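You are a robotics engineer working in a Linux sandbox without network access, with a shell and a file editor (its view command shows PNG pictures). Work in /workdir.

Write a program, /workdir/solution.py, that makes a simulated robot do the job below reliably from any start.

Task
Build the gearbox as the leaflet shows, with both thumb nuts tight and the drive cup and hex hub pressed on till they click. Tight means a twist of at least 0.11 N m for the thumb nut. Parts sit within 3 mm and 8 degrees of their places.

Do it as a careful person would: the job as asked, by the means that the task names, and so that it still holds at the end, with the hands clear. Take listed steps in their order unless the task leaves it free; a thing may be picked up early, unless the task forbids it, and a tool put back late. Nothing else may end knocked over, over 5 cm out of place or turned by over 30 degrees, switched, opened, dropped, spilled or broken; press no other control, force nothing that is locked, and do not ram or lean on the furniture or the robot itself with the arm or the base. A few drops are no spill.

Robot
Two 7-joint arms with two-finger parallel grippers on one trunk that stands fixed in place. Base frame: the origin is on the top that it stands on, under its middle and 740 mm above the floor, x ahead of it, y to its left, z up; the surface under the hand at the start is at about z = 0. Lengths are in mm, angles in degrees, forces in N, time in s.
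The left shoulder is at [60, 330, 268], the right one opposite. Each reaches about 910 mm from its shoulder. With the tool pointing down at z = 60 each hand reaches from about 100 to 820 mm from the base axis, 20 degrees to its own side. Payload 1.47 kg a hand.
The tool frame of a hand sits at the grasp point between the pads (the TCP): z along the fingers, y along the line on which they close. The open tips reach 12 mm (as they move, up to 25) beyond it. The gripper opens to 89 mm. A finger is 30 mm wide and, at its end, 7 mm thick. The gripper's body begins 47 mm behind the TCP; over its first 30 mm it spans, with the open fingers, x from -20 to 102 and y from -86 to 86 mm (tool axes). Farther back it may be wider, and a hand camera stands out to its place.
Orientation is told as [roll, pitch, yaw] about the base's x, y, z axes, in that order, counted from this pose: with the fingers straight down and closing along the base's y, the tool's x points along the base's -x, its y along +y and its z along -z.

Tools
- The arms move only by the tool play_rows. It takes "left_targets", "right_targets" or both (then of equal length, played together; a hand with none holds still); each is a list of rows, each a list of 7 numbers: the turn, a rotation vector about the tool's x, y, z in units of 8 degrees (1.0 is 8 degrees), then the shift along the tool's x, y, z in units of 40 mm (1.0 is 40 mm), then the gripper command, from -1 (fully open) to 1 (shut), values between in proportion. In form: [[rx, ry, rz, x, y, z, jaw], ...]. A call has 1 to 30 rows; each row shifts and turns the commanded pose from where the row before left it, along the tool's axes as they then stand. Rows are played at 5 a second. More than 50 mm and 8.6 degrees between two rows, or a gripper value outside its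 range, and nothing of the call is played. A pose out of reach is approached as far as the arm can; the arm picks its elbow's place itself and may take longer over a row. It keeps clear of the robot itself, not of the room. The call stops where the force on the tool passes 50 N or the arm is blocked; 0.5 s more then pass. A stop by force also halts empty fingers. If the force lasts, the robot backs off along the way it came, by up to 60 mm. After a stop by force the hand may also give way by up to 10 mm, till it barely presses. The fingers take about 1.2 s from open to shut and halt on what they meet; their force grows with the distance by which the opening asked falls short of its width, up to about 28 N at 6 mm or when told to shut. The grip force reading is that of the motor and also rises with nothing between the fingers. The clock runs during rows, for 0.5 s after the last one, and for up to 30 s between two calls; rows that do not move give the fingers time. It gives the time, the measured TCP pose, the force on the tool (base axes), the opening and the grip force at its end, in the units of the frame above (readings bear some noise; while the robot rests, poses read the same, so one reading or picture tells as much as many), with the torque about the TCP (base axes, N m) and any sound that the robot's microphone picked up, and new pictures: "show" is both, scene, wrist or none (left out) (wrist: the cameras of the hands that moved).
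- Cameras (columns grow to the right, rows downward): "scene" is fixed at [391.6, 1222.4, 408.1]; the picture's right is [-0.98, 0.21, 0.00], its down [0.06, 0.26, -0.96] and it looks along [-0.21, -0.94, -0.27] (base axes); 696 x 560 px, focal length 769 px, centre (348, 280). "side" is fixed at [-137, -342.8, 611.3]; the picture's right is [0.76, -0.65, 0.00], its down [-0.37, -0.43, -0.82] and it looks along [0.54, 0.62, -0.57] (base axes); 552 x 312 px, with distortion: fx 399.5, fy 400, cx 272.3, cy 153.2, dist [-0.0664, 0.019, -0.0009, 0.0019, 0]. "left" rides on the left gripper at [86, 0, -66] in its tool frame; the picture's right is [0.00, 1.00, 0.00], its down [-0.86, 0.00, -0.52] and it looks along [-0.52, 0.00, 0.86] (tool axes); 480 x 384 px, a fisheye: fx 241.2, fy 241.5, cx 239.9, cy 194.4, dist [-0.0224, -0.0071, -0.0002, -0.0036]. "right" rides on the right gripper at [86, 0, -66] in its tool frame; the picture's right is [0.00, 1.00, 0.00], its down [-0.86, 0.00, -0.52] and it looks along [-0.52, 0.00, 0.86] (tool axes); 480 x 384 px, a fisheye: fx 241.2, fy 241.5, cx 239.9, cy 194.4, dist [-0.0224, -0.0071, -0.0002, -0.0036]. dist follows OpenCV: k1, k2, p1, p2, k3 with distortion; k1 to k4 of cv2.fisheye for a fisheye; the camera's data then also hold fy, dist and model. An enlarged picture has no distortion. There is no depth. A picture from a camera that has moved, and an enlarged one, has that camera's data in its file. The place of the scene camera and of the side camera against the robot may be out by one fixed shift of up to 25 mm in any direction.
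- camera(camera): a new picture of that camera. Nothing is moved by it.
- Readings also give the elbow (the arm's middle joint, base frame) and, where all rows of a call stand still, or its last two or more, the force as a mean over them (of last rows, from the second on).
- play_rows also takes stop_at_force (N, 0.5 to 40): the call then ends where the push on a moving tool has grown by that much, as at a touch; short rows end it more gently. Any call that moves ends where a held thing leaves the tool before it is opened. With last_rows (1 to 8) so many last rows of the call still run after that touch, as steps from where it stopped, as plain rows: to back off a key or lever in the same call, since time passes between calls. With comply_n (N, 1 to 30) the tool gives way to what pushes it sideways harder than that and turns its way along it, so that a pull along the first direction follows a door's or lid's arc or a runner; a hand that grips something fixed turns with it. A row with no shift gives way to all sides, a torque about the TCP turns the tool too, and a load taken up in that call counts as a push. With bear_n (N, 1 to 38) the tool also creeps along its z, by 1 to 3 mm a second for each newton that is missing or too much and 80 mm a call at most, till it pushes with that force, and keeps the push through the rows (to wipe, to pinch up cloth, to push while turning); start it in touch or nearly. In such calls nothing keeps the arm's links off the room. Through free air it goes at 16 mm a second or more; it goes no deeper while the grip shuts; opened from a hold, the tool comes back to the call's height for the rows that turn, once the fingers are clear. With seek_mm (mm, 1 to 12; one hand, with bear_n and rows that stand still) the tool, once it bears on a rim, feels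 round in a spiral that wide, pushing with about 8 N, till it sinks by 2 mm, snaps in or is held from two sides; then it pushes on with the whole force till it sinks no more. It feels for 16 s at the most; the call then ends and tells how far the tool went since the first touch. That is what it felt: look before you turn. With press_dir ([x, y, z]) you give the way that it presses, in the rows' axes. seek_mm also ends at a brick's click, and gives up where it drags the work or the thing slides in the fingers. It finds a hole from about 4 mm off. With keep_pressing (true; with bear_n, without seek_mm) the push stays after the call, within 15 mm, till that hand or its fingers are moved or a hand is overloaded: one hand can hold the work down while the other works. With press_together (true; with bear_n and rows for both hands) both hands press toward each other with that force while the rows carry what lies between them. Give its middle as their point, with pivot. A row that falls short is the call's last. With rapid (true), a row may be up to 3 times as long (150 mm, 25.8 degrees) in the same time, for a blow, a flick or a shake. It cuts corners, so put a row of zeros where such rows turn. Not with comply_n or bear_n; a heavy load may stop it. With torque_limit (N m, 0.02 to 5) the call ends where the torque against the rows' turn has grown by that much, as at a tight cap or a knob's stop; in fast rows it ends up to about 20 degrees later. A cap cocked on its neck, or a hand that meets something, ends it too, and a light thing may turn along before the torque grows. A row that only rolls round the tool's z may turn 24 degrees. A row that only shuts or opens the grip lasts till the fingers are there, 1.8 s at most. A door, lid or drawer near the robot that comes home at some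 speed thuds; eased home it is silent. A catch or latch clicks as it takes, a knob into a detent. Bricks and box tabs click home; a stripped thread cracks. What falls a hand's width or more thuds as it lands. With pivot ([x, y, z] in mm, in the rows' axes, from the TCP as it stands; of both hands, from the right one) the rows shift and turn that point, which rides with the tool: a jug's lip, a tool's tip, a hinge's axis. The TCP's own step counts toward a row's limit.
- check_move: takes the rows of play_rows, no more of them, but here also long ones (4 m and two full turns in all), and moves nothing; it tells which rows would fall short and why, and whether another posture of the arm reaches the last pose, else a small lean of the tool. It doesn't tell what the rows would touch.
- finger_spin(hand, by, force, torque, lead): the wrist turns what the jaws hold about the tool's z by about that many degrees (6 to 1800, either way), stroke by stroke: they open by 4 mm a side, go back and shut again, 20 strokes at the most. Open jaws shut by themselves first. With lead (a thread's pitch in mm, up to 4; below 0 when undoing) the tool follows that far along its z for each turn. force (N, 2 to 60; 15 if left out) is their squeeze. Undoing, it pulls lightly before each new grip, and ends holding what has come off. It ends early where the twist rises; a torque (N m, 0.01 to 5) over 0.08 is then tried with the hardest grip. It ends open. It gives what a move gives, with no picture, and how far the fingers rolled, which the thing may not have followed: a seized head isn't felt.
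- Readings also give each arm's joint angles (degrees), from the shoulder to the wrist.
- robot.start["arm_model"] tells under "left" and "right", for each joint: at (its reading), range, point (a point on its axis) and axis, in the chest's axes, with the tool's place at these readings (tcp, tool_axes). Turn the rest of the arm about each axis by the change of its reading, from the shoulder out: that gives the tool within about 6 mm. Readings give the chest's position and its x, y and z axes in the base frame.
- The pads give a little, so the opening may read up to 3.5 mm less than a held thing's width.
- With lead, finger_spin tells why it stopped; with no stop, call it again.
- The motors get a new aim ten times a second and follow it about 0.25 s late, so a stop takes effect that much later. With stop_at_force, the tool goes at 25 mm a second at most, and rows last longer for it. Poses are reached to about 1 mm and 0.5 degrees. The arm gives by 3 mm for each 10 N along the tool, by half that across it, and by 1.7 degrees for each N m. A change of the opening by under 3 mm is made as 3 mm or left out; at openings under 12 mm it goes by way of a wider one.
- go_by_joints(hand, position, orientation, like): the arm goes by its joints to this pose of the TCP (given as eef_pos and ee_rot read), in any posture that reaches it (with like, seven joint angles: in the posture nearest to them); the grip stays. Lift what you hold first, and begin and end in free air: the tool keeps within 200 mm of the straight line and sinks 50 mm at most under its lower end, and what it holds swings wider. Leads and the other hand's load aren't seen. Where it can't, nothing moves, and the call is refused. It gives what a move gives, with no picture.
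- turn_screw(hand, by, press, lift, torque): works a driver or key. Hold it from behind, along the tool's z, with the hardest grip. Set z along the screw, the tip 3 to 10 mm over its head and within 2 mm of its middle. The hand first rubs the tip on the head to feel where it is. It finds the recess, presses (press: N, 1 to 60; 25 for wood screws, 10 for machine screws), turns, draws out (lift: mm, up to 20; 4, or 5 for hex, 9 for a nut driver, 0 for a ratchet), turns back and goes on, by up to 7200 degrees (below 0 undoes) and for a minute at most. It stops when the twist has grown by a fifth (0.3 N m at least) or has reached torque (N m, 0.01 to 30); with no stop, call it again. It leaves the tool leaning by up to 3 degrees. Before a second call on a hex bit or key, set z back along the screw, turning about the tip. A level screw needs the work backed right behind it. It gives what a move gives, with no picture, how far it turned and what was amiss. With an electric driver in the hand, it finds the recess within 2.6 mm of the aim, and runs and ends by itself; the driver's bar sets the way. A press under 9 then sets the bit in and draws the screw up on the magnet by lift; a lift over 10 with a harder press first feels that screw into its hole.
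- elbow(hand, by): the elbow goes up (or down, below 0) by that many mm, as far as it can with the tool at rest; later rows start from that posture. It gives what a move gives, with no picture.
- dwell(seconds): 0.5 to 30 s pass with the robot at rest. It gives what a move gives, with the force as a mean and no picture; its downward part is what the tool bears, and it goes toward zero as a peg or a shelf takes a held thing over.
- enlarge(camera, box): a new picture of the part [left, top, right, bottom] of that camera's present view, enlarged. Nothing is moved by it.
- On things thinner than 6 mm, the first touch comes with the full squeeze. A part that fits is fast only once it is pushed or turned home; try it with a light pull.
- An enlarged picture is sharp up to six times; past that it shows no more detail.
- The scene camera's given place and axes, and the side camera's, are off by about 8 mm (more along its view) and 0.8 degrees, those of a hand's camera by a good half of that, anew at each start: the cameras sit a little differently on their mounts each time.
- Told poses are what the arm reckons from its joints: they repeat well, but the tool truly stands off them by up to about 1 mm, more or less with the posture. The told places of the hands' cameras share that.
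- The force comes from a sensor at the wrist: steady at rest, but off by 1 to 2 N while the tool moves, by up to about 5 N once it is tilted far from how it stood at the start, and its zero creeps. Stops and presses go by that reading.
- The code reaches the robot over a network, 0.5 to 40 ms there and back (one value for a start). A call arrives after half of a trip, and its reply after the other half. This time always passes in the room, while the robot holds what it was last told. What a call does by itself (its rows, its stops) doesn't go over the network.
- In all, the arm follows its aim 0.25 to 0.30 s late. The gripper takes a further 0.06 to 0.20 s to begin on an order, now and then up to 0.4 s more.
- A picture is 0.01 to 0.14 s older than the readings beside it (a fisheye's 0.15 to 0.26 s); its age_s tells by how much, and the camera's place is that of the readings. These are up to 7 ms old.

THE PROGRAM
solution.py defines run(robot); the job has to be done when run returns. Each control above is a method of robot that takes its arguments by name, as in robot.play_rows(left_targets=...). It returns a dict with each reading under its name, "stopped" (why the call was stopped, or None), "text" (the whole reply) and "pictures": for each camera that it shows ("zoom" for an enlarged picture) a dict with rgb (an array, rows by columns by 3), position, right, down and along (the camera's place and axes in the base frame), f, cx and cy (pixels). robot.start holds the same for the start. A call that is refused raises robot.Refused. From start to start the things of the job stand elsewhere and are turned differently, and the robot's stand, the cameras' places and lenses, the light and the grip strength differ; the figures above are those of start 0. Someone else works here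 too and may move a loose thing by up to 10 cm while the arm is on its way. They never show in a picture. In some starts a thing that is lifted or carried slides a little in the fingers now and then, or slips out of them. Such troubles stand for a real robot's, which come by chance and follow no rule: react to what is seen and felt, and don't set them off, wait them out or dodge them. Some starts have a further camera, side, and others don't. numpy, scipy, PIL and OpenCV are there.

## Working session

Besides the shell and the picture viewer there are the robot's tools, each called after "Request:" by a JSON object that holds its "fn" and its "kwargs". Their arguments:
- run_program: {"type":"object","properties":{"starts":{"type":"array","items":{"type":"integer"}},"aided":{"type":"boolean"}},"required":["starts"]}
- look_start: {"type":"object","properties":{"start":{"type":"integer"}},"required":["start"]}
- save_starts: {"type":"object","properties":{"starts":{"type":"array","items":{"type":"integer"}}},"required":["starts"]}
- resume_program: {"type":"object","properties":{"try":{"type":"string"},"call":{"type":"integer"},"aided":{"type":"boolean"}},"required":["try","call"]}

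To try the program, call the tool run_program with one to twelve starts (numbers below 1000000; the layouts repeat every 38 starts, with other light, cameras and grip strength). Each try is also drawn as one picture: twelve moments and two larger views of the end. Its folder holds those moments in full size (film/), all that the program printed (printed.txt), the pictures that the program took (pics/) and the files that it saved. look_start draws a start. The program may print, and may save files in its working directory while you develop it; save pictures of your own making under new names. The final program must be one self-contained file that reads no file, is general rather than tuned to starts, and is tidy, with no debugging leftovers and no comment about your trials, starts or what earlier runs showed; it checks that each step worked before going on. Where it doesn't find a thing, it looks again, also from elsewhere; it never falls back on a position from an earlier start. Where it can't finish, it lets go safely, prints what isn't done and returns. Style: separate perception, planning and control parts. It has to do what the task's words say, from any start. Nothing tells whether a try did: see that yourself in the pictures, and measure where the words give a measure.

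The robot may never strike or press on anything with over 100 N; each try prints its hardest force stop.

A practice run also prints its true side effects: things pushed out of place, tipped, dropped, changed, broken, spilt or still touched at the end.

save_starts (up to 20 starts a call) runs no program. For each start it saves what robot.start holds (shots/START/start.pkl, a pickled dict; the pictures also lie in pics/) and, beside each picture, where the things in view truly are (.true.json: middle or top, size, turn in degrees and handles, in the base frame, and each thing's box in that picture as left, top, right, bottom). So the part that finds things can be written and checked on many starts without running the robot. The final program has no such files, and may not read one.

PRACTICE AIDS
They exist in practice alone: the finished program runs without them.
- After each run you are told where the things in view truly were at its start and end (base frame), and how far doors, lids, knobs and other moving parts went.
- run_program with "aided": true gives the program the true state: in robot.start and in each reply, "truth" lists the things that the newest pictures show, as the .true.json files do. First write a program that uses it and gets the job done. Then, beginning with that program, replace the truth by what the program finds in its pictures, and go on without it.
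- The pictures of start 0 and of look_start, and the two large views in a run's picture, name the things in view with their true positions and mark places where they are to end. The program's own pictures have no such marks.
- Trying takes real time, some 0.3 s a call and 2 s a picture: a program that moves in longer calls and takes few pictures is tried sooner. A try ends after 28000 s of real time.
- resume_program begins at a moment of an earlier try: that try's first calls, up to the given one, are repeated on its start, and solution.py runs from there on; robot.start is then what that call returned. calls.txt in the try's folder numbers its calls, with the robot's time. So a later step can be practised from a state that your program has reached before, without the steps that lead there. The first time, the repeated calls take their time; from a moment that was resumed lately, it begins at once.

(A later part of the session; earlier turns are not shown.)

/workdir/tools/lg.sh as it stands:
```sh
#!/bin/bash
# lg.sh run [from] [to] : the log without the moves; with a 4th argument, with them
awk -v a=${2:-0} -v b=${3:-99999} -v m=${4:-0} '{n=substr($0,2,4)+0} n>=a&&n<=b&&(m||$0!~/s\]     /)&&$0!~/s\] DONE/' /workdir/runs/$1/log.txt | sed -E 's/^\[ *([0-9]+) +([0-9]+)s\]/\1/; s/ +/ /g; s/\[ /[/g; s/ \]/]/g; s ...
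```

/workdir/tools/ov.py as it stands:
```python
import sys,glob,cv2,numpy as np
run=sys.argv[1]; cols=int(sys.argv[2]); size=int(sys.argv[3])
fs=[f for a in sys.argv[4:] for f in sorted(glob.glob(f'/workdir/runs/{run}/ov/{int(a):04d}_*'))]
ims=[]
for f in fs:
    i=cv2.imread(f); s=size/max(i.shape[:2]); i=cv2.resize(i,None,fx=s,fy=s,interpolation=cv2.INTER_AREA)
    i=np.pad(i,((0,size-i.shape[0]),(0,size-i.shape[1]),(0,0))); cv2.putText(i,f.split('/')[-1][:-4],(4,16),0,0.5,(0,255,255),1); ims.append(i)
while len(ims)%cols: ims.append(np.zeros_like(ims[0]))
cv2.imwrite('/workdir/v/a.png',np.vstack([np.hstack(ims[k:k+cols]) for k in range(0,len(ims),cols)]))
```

View /workdir/v/a.png

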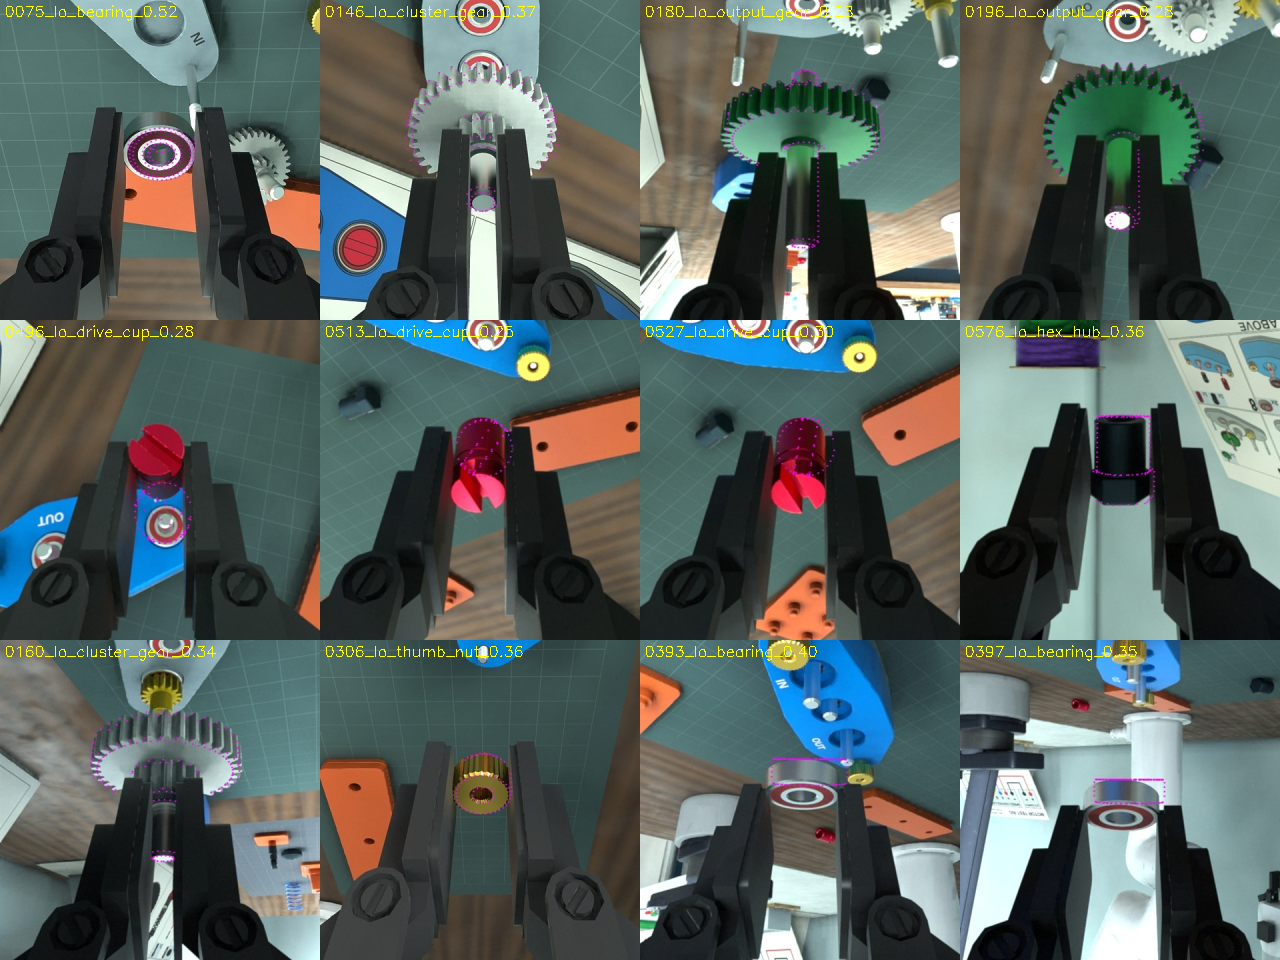

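```bash
cd /workdir && cat tools/pk.py; cat src/20_view.py
```

```text
import sys; sys.path.insert(0,'/workdir/tools')
from vis import *
S=load(); np.set_printoptions(suppress=True,precision=2,linewidth=200)
KN={k.name:k for k in S.KINDS}; SN={s.name:s for s in S.SEATS}
class FakeArm:
    def __init__(s,d):
        s.tool,s.joints,s.width=d['tool'],d['joints'],d['width']
        s.load=d['load'] and S.Load(KN[d['load'][0]],KN[d['load'][0]],S.Hold(d['load'][1],d['load'][2]))
    shapes=S.Arm.shapes
def get(f):
    d=pickle.load(open(f,'rb')); d['pic']['rgb']=cv2.imdecode(d['pic']['rgb'],1); return d
def eyes(d):
    B=S.Bench(); B.things=[S.Thing(KN[k],P) for k,P in d['things']]; B.leaflets=d['leaflets']; B.span=d['span']
    for n,z in d['built'].items(): B.build(SN[n],z)
    E=S.Eyes(None,{h:FakeArm(a) for h,a in d['arms'].items()},B); E.corrections=dict(d['corr'])
    E.close=lambda h,p,r:E.view(h,d['pic']); E.wide=lambda h:E.view(h,d['pic'])
    return E
def files(run,pat='*'): return sorted(glob.glob(f'/workdir/runs/{run}/pk/{pat}.pkl'))
def ps(P): return f"{P[:3,3]} tilt {S.tilt_of(P):.1f} xhead {S.heading(P[:3,0]):.1f}"
# ======================================================================================
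# Perception: pictures, and fitting a shape to their edges
# ======================================================================================

class View:
    """A picture together with its camera."""

    def __init__(self, picture, correction=np.eye(4)):
        axes = np.column_stack([picture[key] for key in ("right", "down", "along")])
        self.told = pose(picture["position"], Rotation.from_matrix(axes).as_matrix())
        self.pose = self.told @ correction
        self.rgb = np.asarray(picture["rgb"], np.float32)
        self.smooth = cv2.GaussianBlur(self.rgb, (0, 0), 0.8)
        self.height, self.width = self.rgb.shape[:2]
        self.focal = np.array([picture["f"], picture.get("fy", picture["f"])], float)
        self.centre = np.array([picture["cx"], picture["cy"]], float) - 0.5
        self.model, self.dist = picture.get("model"), picture.get("dist")
        grain = np.linalg.norm(self.smooth[::4, 2::4] - self.smooth[::4, :-2:4], axis=2)
        self.grain = max(0.4, float(np.median(grain)) / 2)
        self.maps = {}

    @property
    def eye(self):
        return self.pose[:3, 3]

    def pixels(self, local):
        """Where points given in the camera's frame show."""
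        if self.model == "fisheye":
            off = np.maximum(np.hypot(local[..., 0], local[..., 1]), 1e-9)
            angle = np.minimum(np.arctan2(off, local[..., 2]), 1.45)
            bent = angle * (1 + sum(k * angle ** (2 * i + 2) for i, k in enumerate(self.dist)))
            flat = local[..., :2] * (bent / off)[..., None]
        else:
            flat = local[..., :2] / np.maximum(local[..., 2:], 1e-3)
        return flat * self.focal + self.centre

    def project(self, points):
        return self.pixels(apply(inverse(self.pose), points))

    def inside(self, pixels, border=2):
        return np.all((pixels >= border)
                      & (pixels < np.array([self.width, self.height]) - 1 - border), axis=-1)

    def scale_at(self, point):
        """Pixels for each mm at this point, in an enlarged picture."""
        return self.focal[0] / max(30.0, (point - self.eye) @ self.pose[:3, 2])

    def sample(self, pixels):
        pixels = np.asarray(pixels, np.float32)
        return cv2.remap(self.smooth, pixels[..., 0], pixels[..., 1], cv2.INTER_LINEAR,
                         borderMode=cv2.BORDER_REPLICATE)

    def edge_maps(self, shrink):
        """How strong an edge the shrunk picture has at each pixel, for eight directions."""
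        if shrink in self.maps:
            return self.maps[shrink]
        small = cv2.resize(self.rgb, None, fx=shrink, fy=shrink, interpolation=cv2.INTER_AREA)
        small = cv2.GaussianBlur(np.log(small + 25), (0, 0), 0.7)
        dx, dy = (cv2.Sobel(small, cv2.CV_32F, *order) / 8 for order in ((1, 0), (0, 1)))
        maps = []
        for cos, sin in polygon(16, 1.0)[:8].astype(np.float32):
            across = np.linalg.norm(cos * dx + sin * dy, axis=2)
            along = np.linalg.norm(cos * dy - sin * dx, axis=2)
            strength = np.maximum(across - along, 0) ** 2
            strength /= strength + 0.04 ** 2
            maps.append(cv2.GaussianBlur(strength, (0, 0), 0.7)
                        - 0.7 * cv2.GaussianBlur(strength, (0, 0), 4))
        self.maps[shrink] = np.array(maps)
        return self.maps[shrink]


def drawn_edges(view, shape, local, blockers=(), every=1):
    """The edge points of a shape at this pose in the camera's frame that show in the view.

    Gives the points, their pixels and the edges' normals in the picture.
    """
    edges = shape.seen_edges(inverse(local)[:3, 3], every)
    points = apply(local, edges[:, :3])
    pixels = view.pixels(points)
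    along = view.pixels(points + 0.1 * edges[:, 3:] @ local[:3, :3].T) - pixels
    keep = view.inside(pixels, 4)
    for other, where in blockers:
        to_other = inverse(where) @ view.pose
        keep[keep] = ~other.hides(apply(to_other, points[keep]), to_other[:3, 3], margin=0.4)
    return edges[keep, :3], pixels[keep], unit(along[keep, ::-1] * (1, -1))


def nearest_edges(view, pixels, normals, reach):
    """For each pixel, the offset along its normal to a picture edge, and that edge's worth."""
    steps = np.arange(-np.ceil(2 * reach) - 2, np.ceil(2 * reach) + 2.5, 1.0)
    line = pixels[:, None] + normals[:, None] * steps[:, None]
    side = 1.5 * normals[:, None, ::-1] * (1, -1)
    before, after = view.sample(line - side), view.sample(line + side)
    colours = (before + view.sample(line) + after) / 3
    slope = np.linalg.norm(colours[:, 2:] - colours[:, :-2], axis=2) / 2
    askew = np.linalg.norm(after - before, axis=2)[:, 2:-2] / 3
    left, middle, right = slope[:, :-2], slope[:, 1:-1], slope[:, 2:]
    peak = (middle >= left) & (middle > right) & (askew < 0.7 * middle)
    worth = peak * middle ** 2 / (middle ** 2 + (2.5 * view.grain) ** 2)
    rank = worth * middle ** 0.35 * np.exp(-0.5 * (steps[2:-2] / reach) ** 2)
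    best = np.arange(len(pixels)), rank.argmax(axis=1)
    bend = np.minimum(left[best] - 2 * middle[best] + right[best], -1e-6)
    offset = steps[2:-2][best[1]] + np.clip(0.5 * (left[best] - right[best]) / bend, -0.5, 0.5)
    return offset, worth[best]


@dataclass
class Fit:
    """A fitted pose, and the share of its edges that the picture bears out."""
    pose: np.ndarray
    score: float


@dataclass(frozen=True, eq=False)
class Doubt:
    """How far a guess may be off: shifts along three axes and turns about them."""
    shifts: tuple
    turns: tuple
    axes: np.ndarray = field(default_factory=lambda: np.eye(3))

    def information(self, free_axis):
        covariance = np.diag(np.square(self.shifts + self.turns)).astype(float)
        covariance[3:, 3:] += 30 ** 2 * np.outer(free_axis @ self.axes, free_axis @ self.axes)
        return np.linalg.inv(covariance)


def fit_shape(view, shape, guess, doubt, blockers, spins=False):
    """Moves a guessed pose till the shape's edges lie on those of the picture."""
    frame = pose(apply(guess, shape.middle), doubt.axes)
    rest, camera = inverse(frame) @ guess, inverse(view.pose) @ frame
    prior = doubt.information(guess[:3, 2] * spins)
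    change, score = np.zeros(6), 0.0
    for reach in (1.1, 0.7, 0.5, 0.3, 0.2, 0.15):
        points, pixels, normals = drawn_edges(view, shape, camera @ nudge(change) @ rest, blockers)
        if len(points) < 25:
            return Fit(guess, 0.0)
        points = apply(rest, points)
        width = max(1.2, reach * view.scale_at(frame[:3, 3]))
        offset, worth = nearest_edges(view, pixels, normals, width)

        def misses(six):
            moved = view.pixels(apply(camera @ nudge(six), points))
            return np.sum((moved - pixels) * normals, axis=1) - offset

        slopes = np.column_stack([(misses(change + 0.01 * e) + offset) / 0.01 for e in np.eye(6)])
        matched = change
        for _ in range(5):
            now = slopes @ (change - matched) - offset
            weight = worth / (1 + (now / (0.6 * width)) ** 2) ** 2 / (2.5 * width) ** 2
            normal = slopes.T @ (slopes * weight[:, None]) + prior
            change = change - np.linalg.solve(normal, slopes.T @ (weight * now) + prior @ change)
        score = float(np.mean(worth * np.exp(-0.5 * (misses(change) / (0.8 * width)) ** 2)))
    shown = len(points) / max(1, len(drawn_edges(view, shape, camera @ nudge(change) @ rest)[0]))
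    return Fit(frame @ nudge(change) @ rest, score * min(1.0, shown / 0.4))


def colour_share(view, kind, where):
    """The share of a part's widest piece that shows in the part's colour, if it has this pose."""
    solid = max(kind.plain.solids, key=lambda solid: solid.radius ** 2 * (solid.top - solid.foot))
    inner = np.array([solid.rim(solid.foot + share * (solid.top - solid.foot), 0.3 * solid.radius)[:, :3]
                      for share in (0.2, 0.5, 0.8)])
    rgb = view.sample(view.project(apply(where, inner)))
    return float(kind.colour.likeness(rgb, np.median(view.rgb.mean(axis=2))).mean())


def best_of(fits):
    return max(fits, key=lambda fit: fit.score)


def sweep(view, shape, guesses, reach, cell, blockers, plane):
    """Slides each guessed pose over a plane to where its edges match best; the best come first."""
    shrink = min(1.0, round(1 / (cell * view.scale_at(apply(guesses[0], shape.middle))), 2))
    maps = view.edge_maps(shrink)
    steps = np.arange(-int(reach / cell / 1.2), reach / cell / 1.2) * cell * 1.2
    slides = np.stack(np.meshgrid(steps, steps), axis=-1).reshape(-1, 2)
    slides = slides[np.hypot(*slides.T) <= reach] @ plane
    moves = (slides @ view.pose[:3, :3]).astype(np.float32)
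    every = max(2, int(shape.size / 9))
    fits = []
    for guess in guesses:
        local = inverse(view.pose) @ guess
        points, _, normals = drawn_edges(view, shape, local, blockers, every)
        if len(points) >= 15:
            way = np.round(np.arctan2(normals[:, 1], normals[:, 0]) / np.pi * 8).astype(int) % 8
            pixels = view.pixels(apply(local, points).astype(np.float32) + moves[:, None])
            column, row = (np.clip((pixels[..., i] + 0.5) * shrink, 0, maps.shape[2 - i] - 1).astype(int)
                           for i in (0, 1))
            scores = maps[way, row, column].sum(axis=1) / (len(points) + 10)
            fits.append(Fit(pose(slides[scores.argmax()]) @ guess, float(scores.max())))
    return sorted(fits, key=lambda fit: -fit.score)


def rivals(kind, fits, count, apart):
    """Of these ranked fits, the first few at each tilt that differ in the way they point."""
    ways = {}
    for fit in fits:
        others = ways.setdefault(round(tilt_of(fit.pose) / 20), [])
        way = fit.pose[:3, 2 if kind.round else 0]
        if (fit.score > 0.5 * fits[0].score and len(others) < count
                and all(angle_between(way, other) >= apart for other in others)):
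            others.append(way)
            yield fit


def recognise(view, kind, guesses, reach, doubt, blockers):
    """The best fit of a part within reach of any guess, along the first two axes of the doubt."""
    plane = doubt.axes.T[:2]
    roughs = sweep(view, kind.plain, guesses, reach, np.clip(kind.shape.size / 30, 0.6, 1.5), blockers, plane)
    detailed = kind.round and kind.period > 0
    if detailed:
        phases = [turn("z", angle) for angle in np.arange(0, kind.period, min(kind.period / 3, 20))]
        roughs = [fit for rough in rivals(kind, roughs, 8, 0)
                  for fit in sweep(view, kind.shape, [rough.pose @ phase for phase in phases], 4.0, 0.5,
                                   blockers, plane)[:1]]
        roughs.sort(key=lambda fit: -fit.score)
    fits = [fit_shape(view, kind.shape, rough.pose, doubt, blockers, detailed)
            for rough in list(rivals(kind, roughs, 3, 4 if detailed else 15))[:5]]
    return best_of(fits + [Fit(guesses[0], 0.0)])


def orientations(kind, tilts):
    """The tilts and yaws at which to try a part."""
    if not kind.round:
        return [(0, yaw) for yaw in np.arange(0, kind.period or 360, 4)]
    return [(tilt, yaw) for tilt in tilts for yaw in (range(0, 360, 12) if tilt % 180 else (0,))]
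```

```bash
cd /workdir && tools/lg.sh 027_start80 441 548 0 | grep -v "measure base\|rack" | cut -c1-130; tools/lg.sh 027_start79 382 460 1 | grep -v "measure base\|rack" | cut -c1-150
```

```text
441 seated OUT bearing in the cover 37.82 0.92 [0.1 -0.0 37.8] t0.4
441 STEP fit the drive cup
445 measure drive cup l 0.61 [91.0 -54.4 7.8] t90.1 h-132.1 moved [2.4 4.4 0.]
445 close_on the drive cup left [82.2 -64.1 31.8] lean 30 cost 3.7
458 measure drive cup l 0.74 [403.3 73.3 8.] t90.1 h-119.9 moved [-3.5 1.8 -0.2]
458 close_on the drive cup left [393.8 56.8 32.1] lean 30 cost 1.6
464 load drive cup 0.60 raw/used [-1.0 -0.2 -0.5] [-1.6 -0.1 0.5] 0.5
467 lower drive cup True foot 53.7
471 seated drive cup None 0.23 [2.5 -2.3 41.5] t0.1
475 seated drive cup None 0.27 [4.1 -1.4 54.5] t0.2
479 seated drive cup None 0.23 [0.4 3.0 46.1] t0.2
479 PRINT fit the drive cup: the drive cup does not stand in its place
483 identify drive cup l [413.1 -180.2] 0.62 [410.6 -173.7 7.7] t90.0 h-61.5 cpu 1
490 measure drive cup r 0.63 [411.6 -172.4 7.7] t90.0 h-60.5 moved [1.0 1.2 0.1]
490 close_on the drive cup right [421.0 -189.1 31.9] lean 30 cost 1.4
496 load drive cup 0.28 None
496 PRINT fit the drive cup: the drive cup does not show in the fingers
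506 measure drive cup r 0.49 [400.2 62.7 0.1] t0.2 h-48.4 moved [-0.5 2.7 -8.7]
507 measure drive cup r 0.47 [400.3 62.5 0.1] t0.1 h141.3 moved [0.1 -0.2 0.]
507 close_on the drive cup right [400.3 62.5 40.1] lean 0 cost 0.2
513 load drive cup 0.25 None
513 PRINT fit the drive cup: the drive cup does not show in the fingers
521 measure drive cup r 0.65 [340.4 20.7 0.] t0.2 h-157.9 moved [-0.4 1.1 0.]
521 close_on the drive cup right [340.5 20.8 40.] lean 0 cost 0.3
527 load drive cup 0.30 None
527 PRINT fit the drive cup: the drive cup does not show in the fingers
535 measure drive cup r 0.65 [340.3 21.2 0.1] t0.2 h-157.8 moved [0.1 0.9 0.2]
535 close_on the drive cup right [340.4 21.3 40.] lean 0 cost 0.3
541 load drive cup 0.55 raw/used [-0.5 -0.7 1.2] [-0.0 -0.5 0.8] 0.2
544 lower drive cup True foot 53.8
548 seated drive cup 52.62 0.58 [1.0 0.5 52.6] t0.0
548 STEP press the drive cup home
382 seated OUT thumb nut 41.76 0.70 [-0.0 -0.4 41.8] t0.3
382 STEP fit the IN bearing in the cover
383 play_ l 1 [308.2 161.1 148.9] [0.2 59.7 49.9] w 34.3 F [0.2 -0.4 -1.3] Tz -0.05 2s 
384 go_by l [161.8 246.8 119.8] [0.2 -30.2 164.9] w 34.3 F [0.4 -0.5 -1.] Tz -0.02 5s 
387 measure bearing l 0.82 [161.2 249.7 12.9] t0.2 h89.1 moved [-0.2 2.4 -0.1]
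387 close_on the bearing left [161.2 249.7 44.] lean 30 cost 1.8
388 play_ l 16 {'saf': 5} [161.8 249.9 44.7] [-0.2 -29.6 165.1] w 34.3 F [0.4 -0.5 -0.6] Tz -0.02 4s 
389 play_ l 1 [161.9 249.9 44.7] [-0.2 -29.6 165.1] w 21.2 F [0.3 -0.6 -0.8] Tz -0.03 2s 
390 play_ l 6 [161.5 249.7 119.5] [-0.2 -29.6 165.1] w 21.2 F [0.3 -0.6 -1.1] Tz -0.02 3s 
391 go_by l [318.8 157.6 150.4] [0.0 -29.6 -135.1] w 21.2 F [0.1 -0.6 -1.1] Tz -0.05 3s 
393 load bearing 0.40 raw/used [5.5 0.2 1.3] [3.6 0.1 3.8] 28.1
395 go_by l [356.0 243.3 151.2] [-0.6 -58.0 -119.5] w 21.2 F [-0.2 -0.6 -1.3] Tz -0.02 4s 
397 load bearing 0.35 None
397 PRINT fit the IN bearing in the cover: the bearing does not show in the fingers
398 go_by l [394.4 232.6 261.4] [-0.7 -58.0 -119.5] w 21.2 F [0.0 -0.2 -1.2] Tz -0.02 3s 
399 go_by l [276.2 -29.9 216.6] [0.0 32.2 30.2] w 21.2 F [0.4 -0.5 -0.9] Tz -0.05 9s 
400 go_by l [286.3 -45.2 106.6] [-0.4 32.2 29.9] w 21.2 F [0.4 -0.4 -0.9] Tz -0.05 2s 
402 play_ l 15 {'saf': 4} [285.2 -46.1 39.] [-0.4 32.2 29.9] w 21.2 F [0.1 -0.3 -0.9] Tz -0.02 6s 
403 play_ l 6 {'saf': 3} [285.4 -46.2 29.8] [-0.3 32.1 29.9] w 21.2 F [0.6 -0.1 0.2] Tz -0.04 3s 
404 play_ l 1 [285.3 -46.2 29.7] [-0.3 32.2 29.9] w 29.2 F [0.3 -0.5 -0.9] Tz -0.04 1s 
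405 play_ l 6 [285.2 -46.0 104.1] [-0.3 32.1 29.9] w 29.2 F [0.2 -0.4 -1.] Tz -0.03 2s 
406 play_ l 1 [285.2 -46.0 104.] [-0.3 32.2 29.9] w 34.3 F [0.3 -0.3 -1.1] Tz -0.03 2s 
407 go_by l [120.3 204.5 119.3] [-0.1 -30.1 119.8] w 34.3 F [0.4 -0.7 -0.8] Tz 0.03 4s 
410 measure bearing l 0.82 [119.7 207.1 12.8] t0.3 h-70.4 moved [-0.7 2.7 -0.2]
410 close_on the bearing left [119.6 207.1 43.9] lean 30 cost 1.7
411 play_ l 17 {'saf': 5} [119.9 207.9 44.3] [0.1 -29.5 120.1] w 34.3 F [0.4 -0.6 -0.6] Tz 0.02 6s 
412 play_ l 1 [119.9 208.0 44.2] [0.1 -29.5 120.1] w 21.9 F [0.5 -0.6 -0.8] Tz 0.02 2s 
413 play_ l 6 [119.1 207.9 119.4] [-0.1 -29.8 120.2] w 21.9 F [0.5 -0.5 -1.1] Tz 0.04 3s 
414 go_by l [278.5 85.2 148.9] [0.5 -30.0 74.9] w 21.9 F [0.3 -0.3 -0.6] Tz 0.06 3s 
416 load bearing 0.81 raw/used [0.2 -0.3 0.8] [0.3 -0.2 0.6] 0.4
418 play_ l 3 [289.1 127.8 150.2] [-0.7 -28.9 75.4] w 21.9 F [0.2 -0.6 -0.7] Tz 0.06 3s 
419 play_ l 12 {'saf': 4.0} [288.6 127.2 95.8] [-0.6 -29.0 75.4] w 21.9 F [0.4 -0.4 -0.6] Tz 0.08 5s 
420 play_ l 13 {'saf': 4.0} [288.9 126.7 91.5] [-0.6 -29.0 75.4] w 21.9 F [0.4 -0.4 0.] Tz 0.07 3s stopped in row 5 (left hand): FORCE; the c 
421 play_ l 11 {'saf': 6.0} [289.4 126.8 91.2] [-0.6 -29.0 75.4] w 21.9 F [0.4 -0.6 0.] Tz 0.08 4s stopped in row 3 (left hand): FORCE; the c 
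422 play_ l 11 {'saf': 8.0} [288.8 126.8 90.8] [-0.6 -29.0 75.4] w 21.9 F [0.2 -0.6 -1.] Tz 0.06 5s stopped in row 4 (left hand): FORCE; the c 
422 lower IN bearing in the cover False foot 58.7
422 PRINT the IN bearing in the cover did not go in
423 play_ l 5 [288.7 127.5 150.3] [-0.4 -28.7 75.3] w 21.9 F [0.3 -0.6 -1.] Tz 0.05 3s 
424 play_ l 2 [277.2 87.5 149.8] [-0.3 -28.7 75.3] w 21.9 F [0.5 -0.4 -0.7] Tz 0.07 2s 
426 load bearing 0.79 raw/used [0.0 -0.4 -0.] [0.0 -0.2 -0.] 11.7
428 play_ l 3 [292.4 133.4 148.2] [-0.4 -17.1 60.3] w 21.9 F [0.4 -0.4 -1.] Tz 0.04 3s 
430 load bearing 0.81 raw/used [1.3 -0.1 -1.4] [0.2 -0.1 -0.1] 0.8
432 play_ l 12 {'saf': 4.0} [291.9 131.9 94.8] [-0.3 -18.3 60.3] w 21.9 F [0.3 -0.4 -0.7] Tz 0.05 6s 
433 play_ l 13 {'saf': 4.0} [291.9 131.6 72.1] [-0.3 -18.3 60.3] w 21.9 F [0.3 0.0 0.1] Tz 0.05 12s stopped in row 13 (left hand): FORCE; the 
433 lower IN bearing in the cover True foot 40.7
434 play_ l 1 [291.8 131.7 72.] [-0.3 -18.3 60.3] w 28.7 F [0.3 -0.3 -0.8] Tz 0.04 2s 
435 play_ l 6 [291.9 131.9 147.1] [-0.4 -18.1 60.4] w 28.7 F [0.4 -0.5 -0.9] Tz 0.06 2s 
437 seated IN bearing in the cover 37.48 0.84 [0.0 0.1 37.5] t0.2
437 STEP fit the middle bearing in the cover
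438 play_ l 1 [291.9 131.9 146.9] [-0.4 -18.2 60.4] w 34.0 F [0.4 -0.5 -0.8] Tz 0.05 2s 
439 go_by l [119.1 246.4 119.5] [0.0 -29.8 135.1] w 34.0 F [0.5 -0.6 -0.6] Tz 0.02 2s 
442 measure bearing l 0.83 [119.2 249.1 12.8] t0.4 h103.5 moved [-0.4 2.9 -0.2]
442 close_on the bearing left [119.1 249.1 43.9] lean 30 cost 2.3
443 play_ l 17 {'saf': 5} [118.7 249.4 108.6] [-0.1 -29.6 135.2] w 34.0 F [0.4 -0.6 -0.6] Tz 0.02 2s ["left hand out of reach, approached as far as th
443 PRINT fit the middle bearing in the cover: the left arm fell short
444 play_ l 1 [118.7 249.4 108.6] [-0.1 -29.6 135.2] w 40.8 F [0.4 -0.5 -0.6] Tz 0.03 1s 
445 play_ l 6 [118.5 249.8 183.3] [-0.1 -29.6 135.2] w 40.8 F [0.5 -0.4 -0.8] Tz 0.02 1s 
446 play_ l 1 [118.5 249.8 183.2] [-0.1 -29.6 135.2] w 34.0 F [0.6 -0.4 -0.9] Tz 0.02 2s 
447 go_by l [119.3 248.9 118.6] [-0.2 -30.1 105.3] w 34.0 F [0.1 -0.2 -1.] Tz 0.02 2s 
450 measure bearing l 0.82 [119.2 248.9 12.8] t0.3 h138.8 moved [0.0 -0.1 0.]
450 close_on the bearing left [119.2 249.0 43.9] lean 30 cost 2.3
451 play_ l 17 {'saf': 5} [118.9 249.1 107.6] [0.2 -29.7 104.7] w 33.7 F [0.3 -0.5 -0.6] Tz 0.04 3s ["left hand out of reach, approached as far as the
451 PRINT fit the middle bearing in the cover: the left arm fell short
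452 play_ l 1 [118.9 249.1 107.6] [0.2 -29.7 104.7] w 40.8 F [0.4 -0.6 -0.6] Tz 0.05 1s 
453 play_ l 6 [118.8 249.3 182.3] [0.2 -29.6 104.7] w 40.8 F [0.3 -0.5 -0.8] Tz 0.04 2s 
454 play_ l 1 [118.8 249.3 182.1] [0.2 -29.7 104.7] w 33.7 F [0.3 -0.4 -0.7] Tz 0.04 2s 
455 go_by l [119.5 248.7 119.1] [0.0 -29.8 135.1] w 33.7 F [0.4 -0.6 -0.6] Tz 0.01 1s 
458 measure bearing l 0.83 [118.8 249.4 12.8] t0.3 h91.0 moved [-0.4 0.5 -0.]
458 close_on the bearing left [118.7 249.4 43.9] lean 30 cost 5.3
459 play_ l 17 {'saf': 5} [118.4 249.2 108.7] [-0.1 -29.7 135.] w 33.7 F [0.4 -0.4 -0.4] Tz 0.02 3s ["left hand out of reach, approached as far as the
459 PRINT fit the middle bearing in the cover: the left arm fell short
460 play_ l 1 [118.4 249.2 108.7] [-0.1 -29.7 135.] w 40.8 F [0.3 -0.5 -0.5] Tz 0.01 1s 
```

```bash
cd /workdir && grep "out of reach" runs/027_start79/log.txt | sed -E 's/^\[ *([0-9]+) +([0-9]+)s\]/\1/; s/ +/ /g; s/ w .*\["/ /; s/\{.*\}//' | cut -c1-330 | sed -n '1p;2p;7,14p'; grep "close_on the bearing" runs/027_start79/log.txt | tail -14 | cut -c1-100; tools/lg.sh 027_start80 458 470 1; python tools/ov.py 027_start80 4 320 464 471 475 479 506 507 521 541
```

```text
443 play_ l 17  [118.7 249.4 108.6] [ -0.1 -29.6 135.2] left hand out of reach, approached as far as the arm can: row 4 (row 4: the arm would meet the robot's body; short by 4.0 mm and 0.0 degrees)"]
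451 play_ l 17  [118.9 249.1 107.6] [ 0.2 -29.7 104.7] left hand out of reach, approached as far as the arm can: row 5 (row 5: the arm would meet the robot's body; short by 5.0 mm and 0.0 degrees)"]
492 play_ l 17  [115. 243.5 107.5] [ 0.1 44.9 -120. ] left hand out of reach, approached as far as the arm can: row 5 (row 5: the arm would meet the robot's body; short by 5.0 mm and 0.0 degrees)"]
501 play_ l 17  [118.8 248.8 108.3] [ -0.1 -30. 134.9] left hand out of reach, approached as far as the arm can: row 4 (row 4: the arm would meet the robot's body; short by 4.0 mm and 0.0 degrees)"]
509 play_ l 16  [118.9 249.2 106.8] [ 0. -30. 105.2] left hand out of reach, approached as far as the arm can: row 4 (row 4: the arm would meet the robot's body; short by 3.0 mm and 0.0 degrees)"]
518 play_ l 16  [114.9 243.4 107.4] [ 0.2 45.2 -119.9] left hand out of reach, approached as far as the arm can: row 4 (row 4: the arm would meet the robot's body; short by 4.0 mm and 0.0 degrees)"]
527 play_ l 17  [118.4 249.5 108.8] [ 0.2 -29.7 134.8] left hand out of reach, approached as far as the arm can: row 4 (row 4: the arm would meet the robot's body; short by 4.0 mm and 0.0 degrees)"]
535 play_ l 17  [118.6 249.1 107.1] [ 0. -29.9 105.1] left hand out of reach, approached as far as the arm can: row 5 (row 5: the arm would meet the robot's body; short by 5.0 mm and 0.0 degrees)"]
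544 play_ l 16  [114.9 243.9 107.4] [ 0.4 45.2 -119.9] left hand out of reach, approached as far as the arm can: row 4 (row 4: the arm would meet the robot's body; short by 4.0 mm and 0.0 degrees)"]
553 play_ l 16  [119.1 249.8 108.9] [ 0.2 -29.6 134.8] left hand out of reach, approached as far as the arm can: row 4 (row 4: the arm would meet the robot's body; short by 4.0 mm and 0.0 degrees)"]
[ 442  1939s] close_on the bearing left [119.1 249.1  43.9] lean 30 cost 2.3
[ 450  1951s] close_on the bearing left [119.2 249.   43.9] lean 30 cost 2.3
[ 458  1966s] close_on the bearing left [118.7 249.4  43.9] lean 30 cost 5.3
[ 466  1981s] close_on the bearing left [118.9 249.1  43.9] lean 30 cost 5.3
[ 474  1997s] close_on the bearing left [118.9 249.4  43.9] lean 30 cost 8.3
[ 482  2011s] close_on the bearing left [118.9 248.9  44. ] lean 30 cost 8.3
[ 491  2030s] close_on the bearing left [115.4 243.4  43.1] lean 45 cost 8.9
[ 500  2049s] close_on the bearing left [119.1 249.1  43.9] lean 30 cost 11.3
[ 508  2065s] close_on the bearing left [118.9 249.1  44. ] lean 30 cost 11.3
[ 517  2084s] close_on the bearing left [115.1 243.5  43.1] lean 45 cost 11.9
[ 526  2103s] close_on the bearing left [118.9 249.2  43.9] lean 30 cost 14.3
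[ 534  2118s] close_on the bearing left [118.9 249.   43.9] lean 30 cost 14.3
[ 543  2139s] close_on the bearing left [115.1 243.6  43.1] lean 45 cost 14.9
[ 552  2157s] close_on the bearing left [119.  249.3  43.9] lean 30 cost 17.3
458 measure drive cup l 0.74 [403.3 73.3 8.] t90.1 h-119.9 moved [-3.5 1.8 -0.2]
458 close_on the drive cup left [393.8 56.8 32.1] lean 30 cost 1.6
459 play_ l 17 {'saf': 5} [394.6 57.1 31.9] [0.2 -30.3 60.2] w 27.1 F [-0.1 0.2 -0.6] Tz -0.01 6s 
460 play_ l 1 [394.6 57.0 31.8] [0.2 -30.3 60.2] w 16.1 F [-0.1 0.3 -0.4] Tz -0.02 2s 
461 play_ l 6 [394.5 57.4 106.7] [0.0 -30.2 60.1] w 16.1 F [-0.1 0.3 -0.7] Tz -0.02 3s 
462 go_by l [390.8 -67.9 150.] [0.5 59.6 75.3] w 16.1 F [-0.3 0.5 -0.6] Tz 0.06 8s 
464 load drive cup 0.60 raw/used [-1.0 -0.2 -0.5] [-1.6 -0.1 0.5] 0.5
465 measure base l 0.56 [412.1 -76.3 0.6] t1.8 h29.2 moved [0.8 -0.5 0.7]
466 play_ l 15 {'saf': 6.0} [389.9 -68.0 84.1] [-2.8 59.8 72.3] w 16.1 F [0.1 0.5 -0.6] Tz 0.02 10s 
467 play_ l 7 {'saf': 6.0} [389.9 -69.1 73.8] [-2.8 59.9 72.3] w 16.1 F [-0.2 0.7 1.2] Tz 0.05 13s stopped in row 7 (left hand): FORCE; the c 
467 lower drive cup True foot 53.7
468 play_ l 1 [389.2 -68.8 73.7] [-2.8 59.8 72.3] w 23.2 F [-0.1 0.5 -0.5] Tz 0.03 7s 
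469 play_ l 6 [389.4 -68.6 148.4] [-2.9 59.8 72.3] w 23.2 F [0.1 0.5 -0.6] Tz 0.02 3s 
470 measure base l 0.51 [409.8 -75.8 0.] t0.0 h28.9 moved [-2.3 0.5 -0.6]
```

View /workdir/v/a.png

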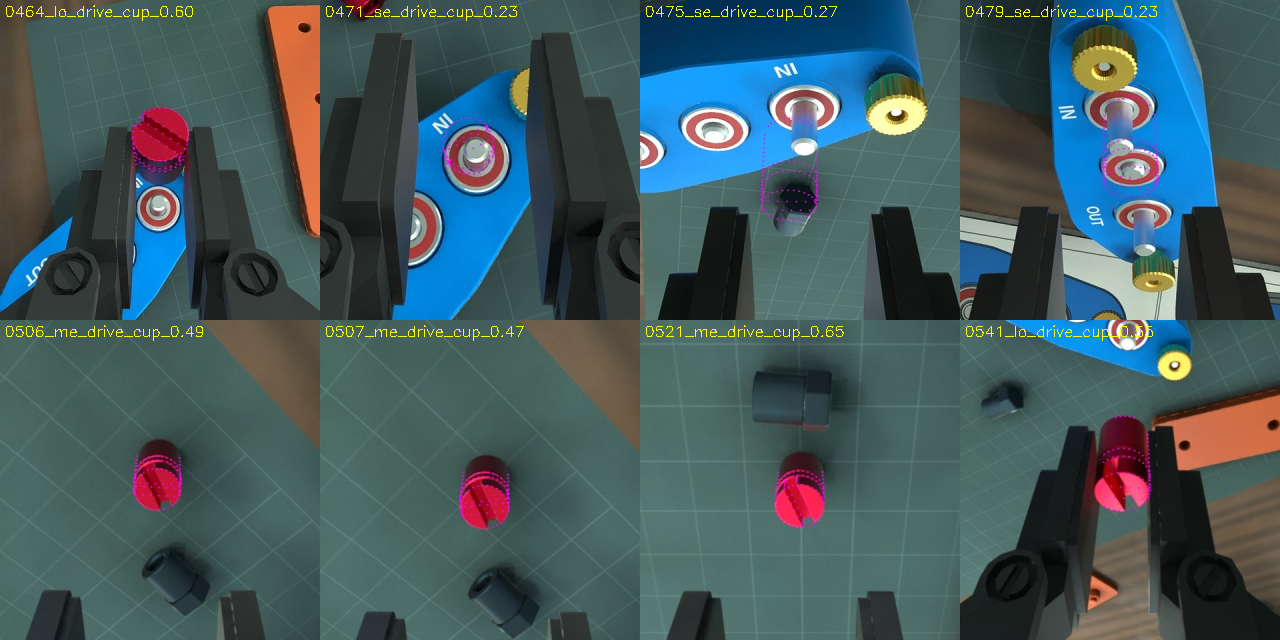

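```bash
cd /workdir; ls; wc -l src/*.py; cat tools/b.sh
```

```text
old
pics
runs
shots
solution.py
src
start0
tools
v
   129 src/00_head.py
   264 src/10_solids.py
   184 src/15_kit.py
   140 src/17_body.py
   227 src/20_view.py
    57 src/25_chart.py
   131 src/27_bench.py
   280 src/30_eyes.py
   547 src/40_plan.py
   169 src/50_arm.py
   440 src/60_job.py
  2568 total
#!/bin/bash
# b.sh final | b.sh SKIP_NUTS UNTIL
cd /workdir
if [ "$1" = final ]; then cat src/*.py > solution.py
else cat src/*.py > solution.py; echo "SKIP_NUTS, UNTIL = $1, ${2:-0}" >> solution.py; cat tools/dev_tail.py >> solution.py; fi
python -c "import solution"; date
```

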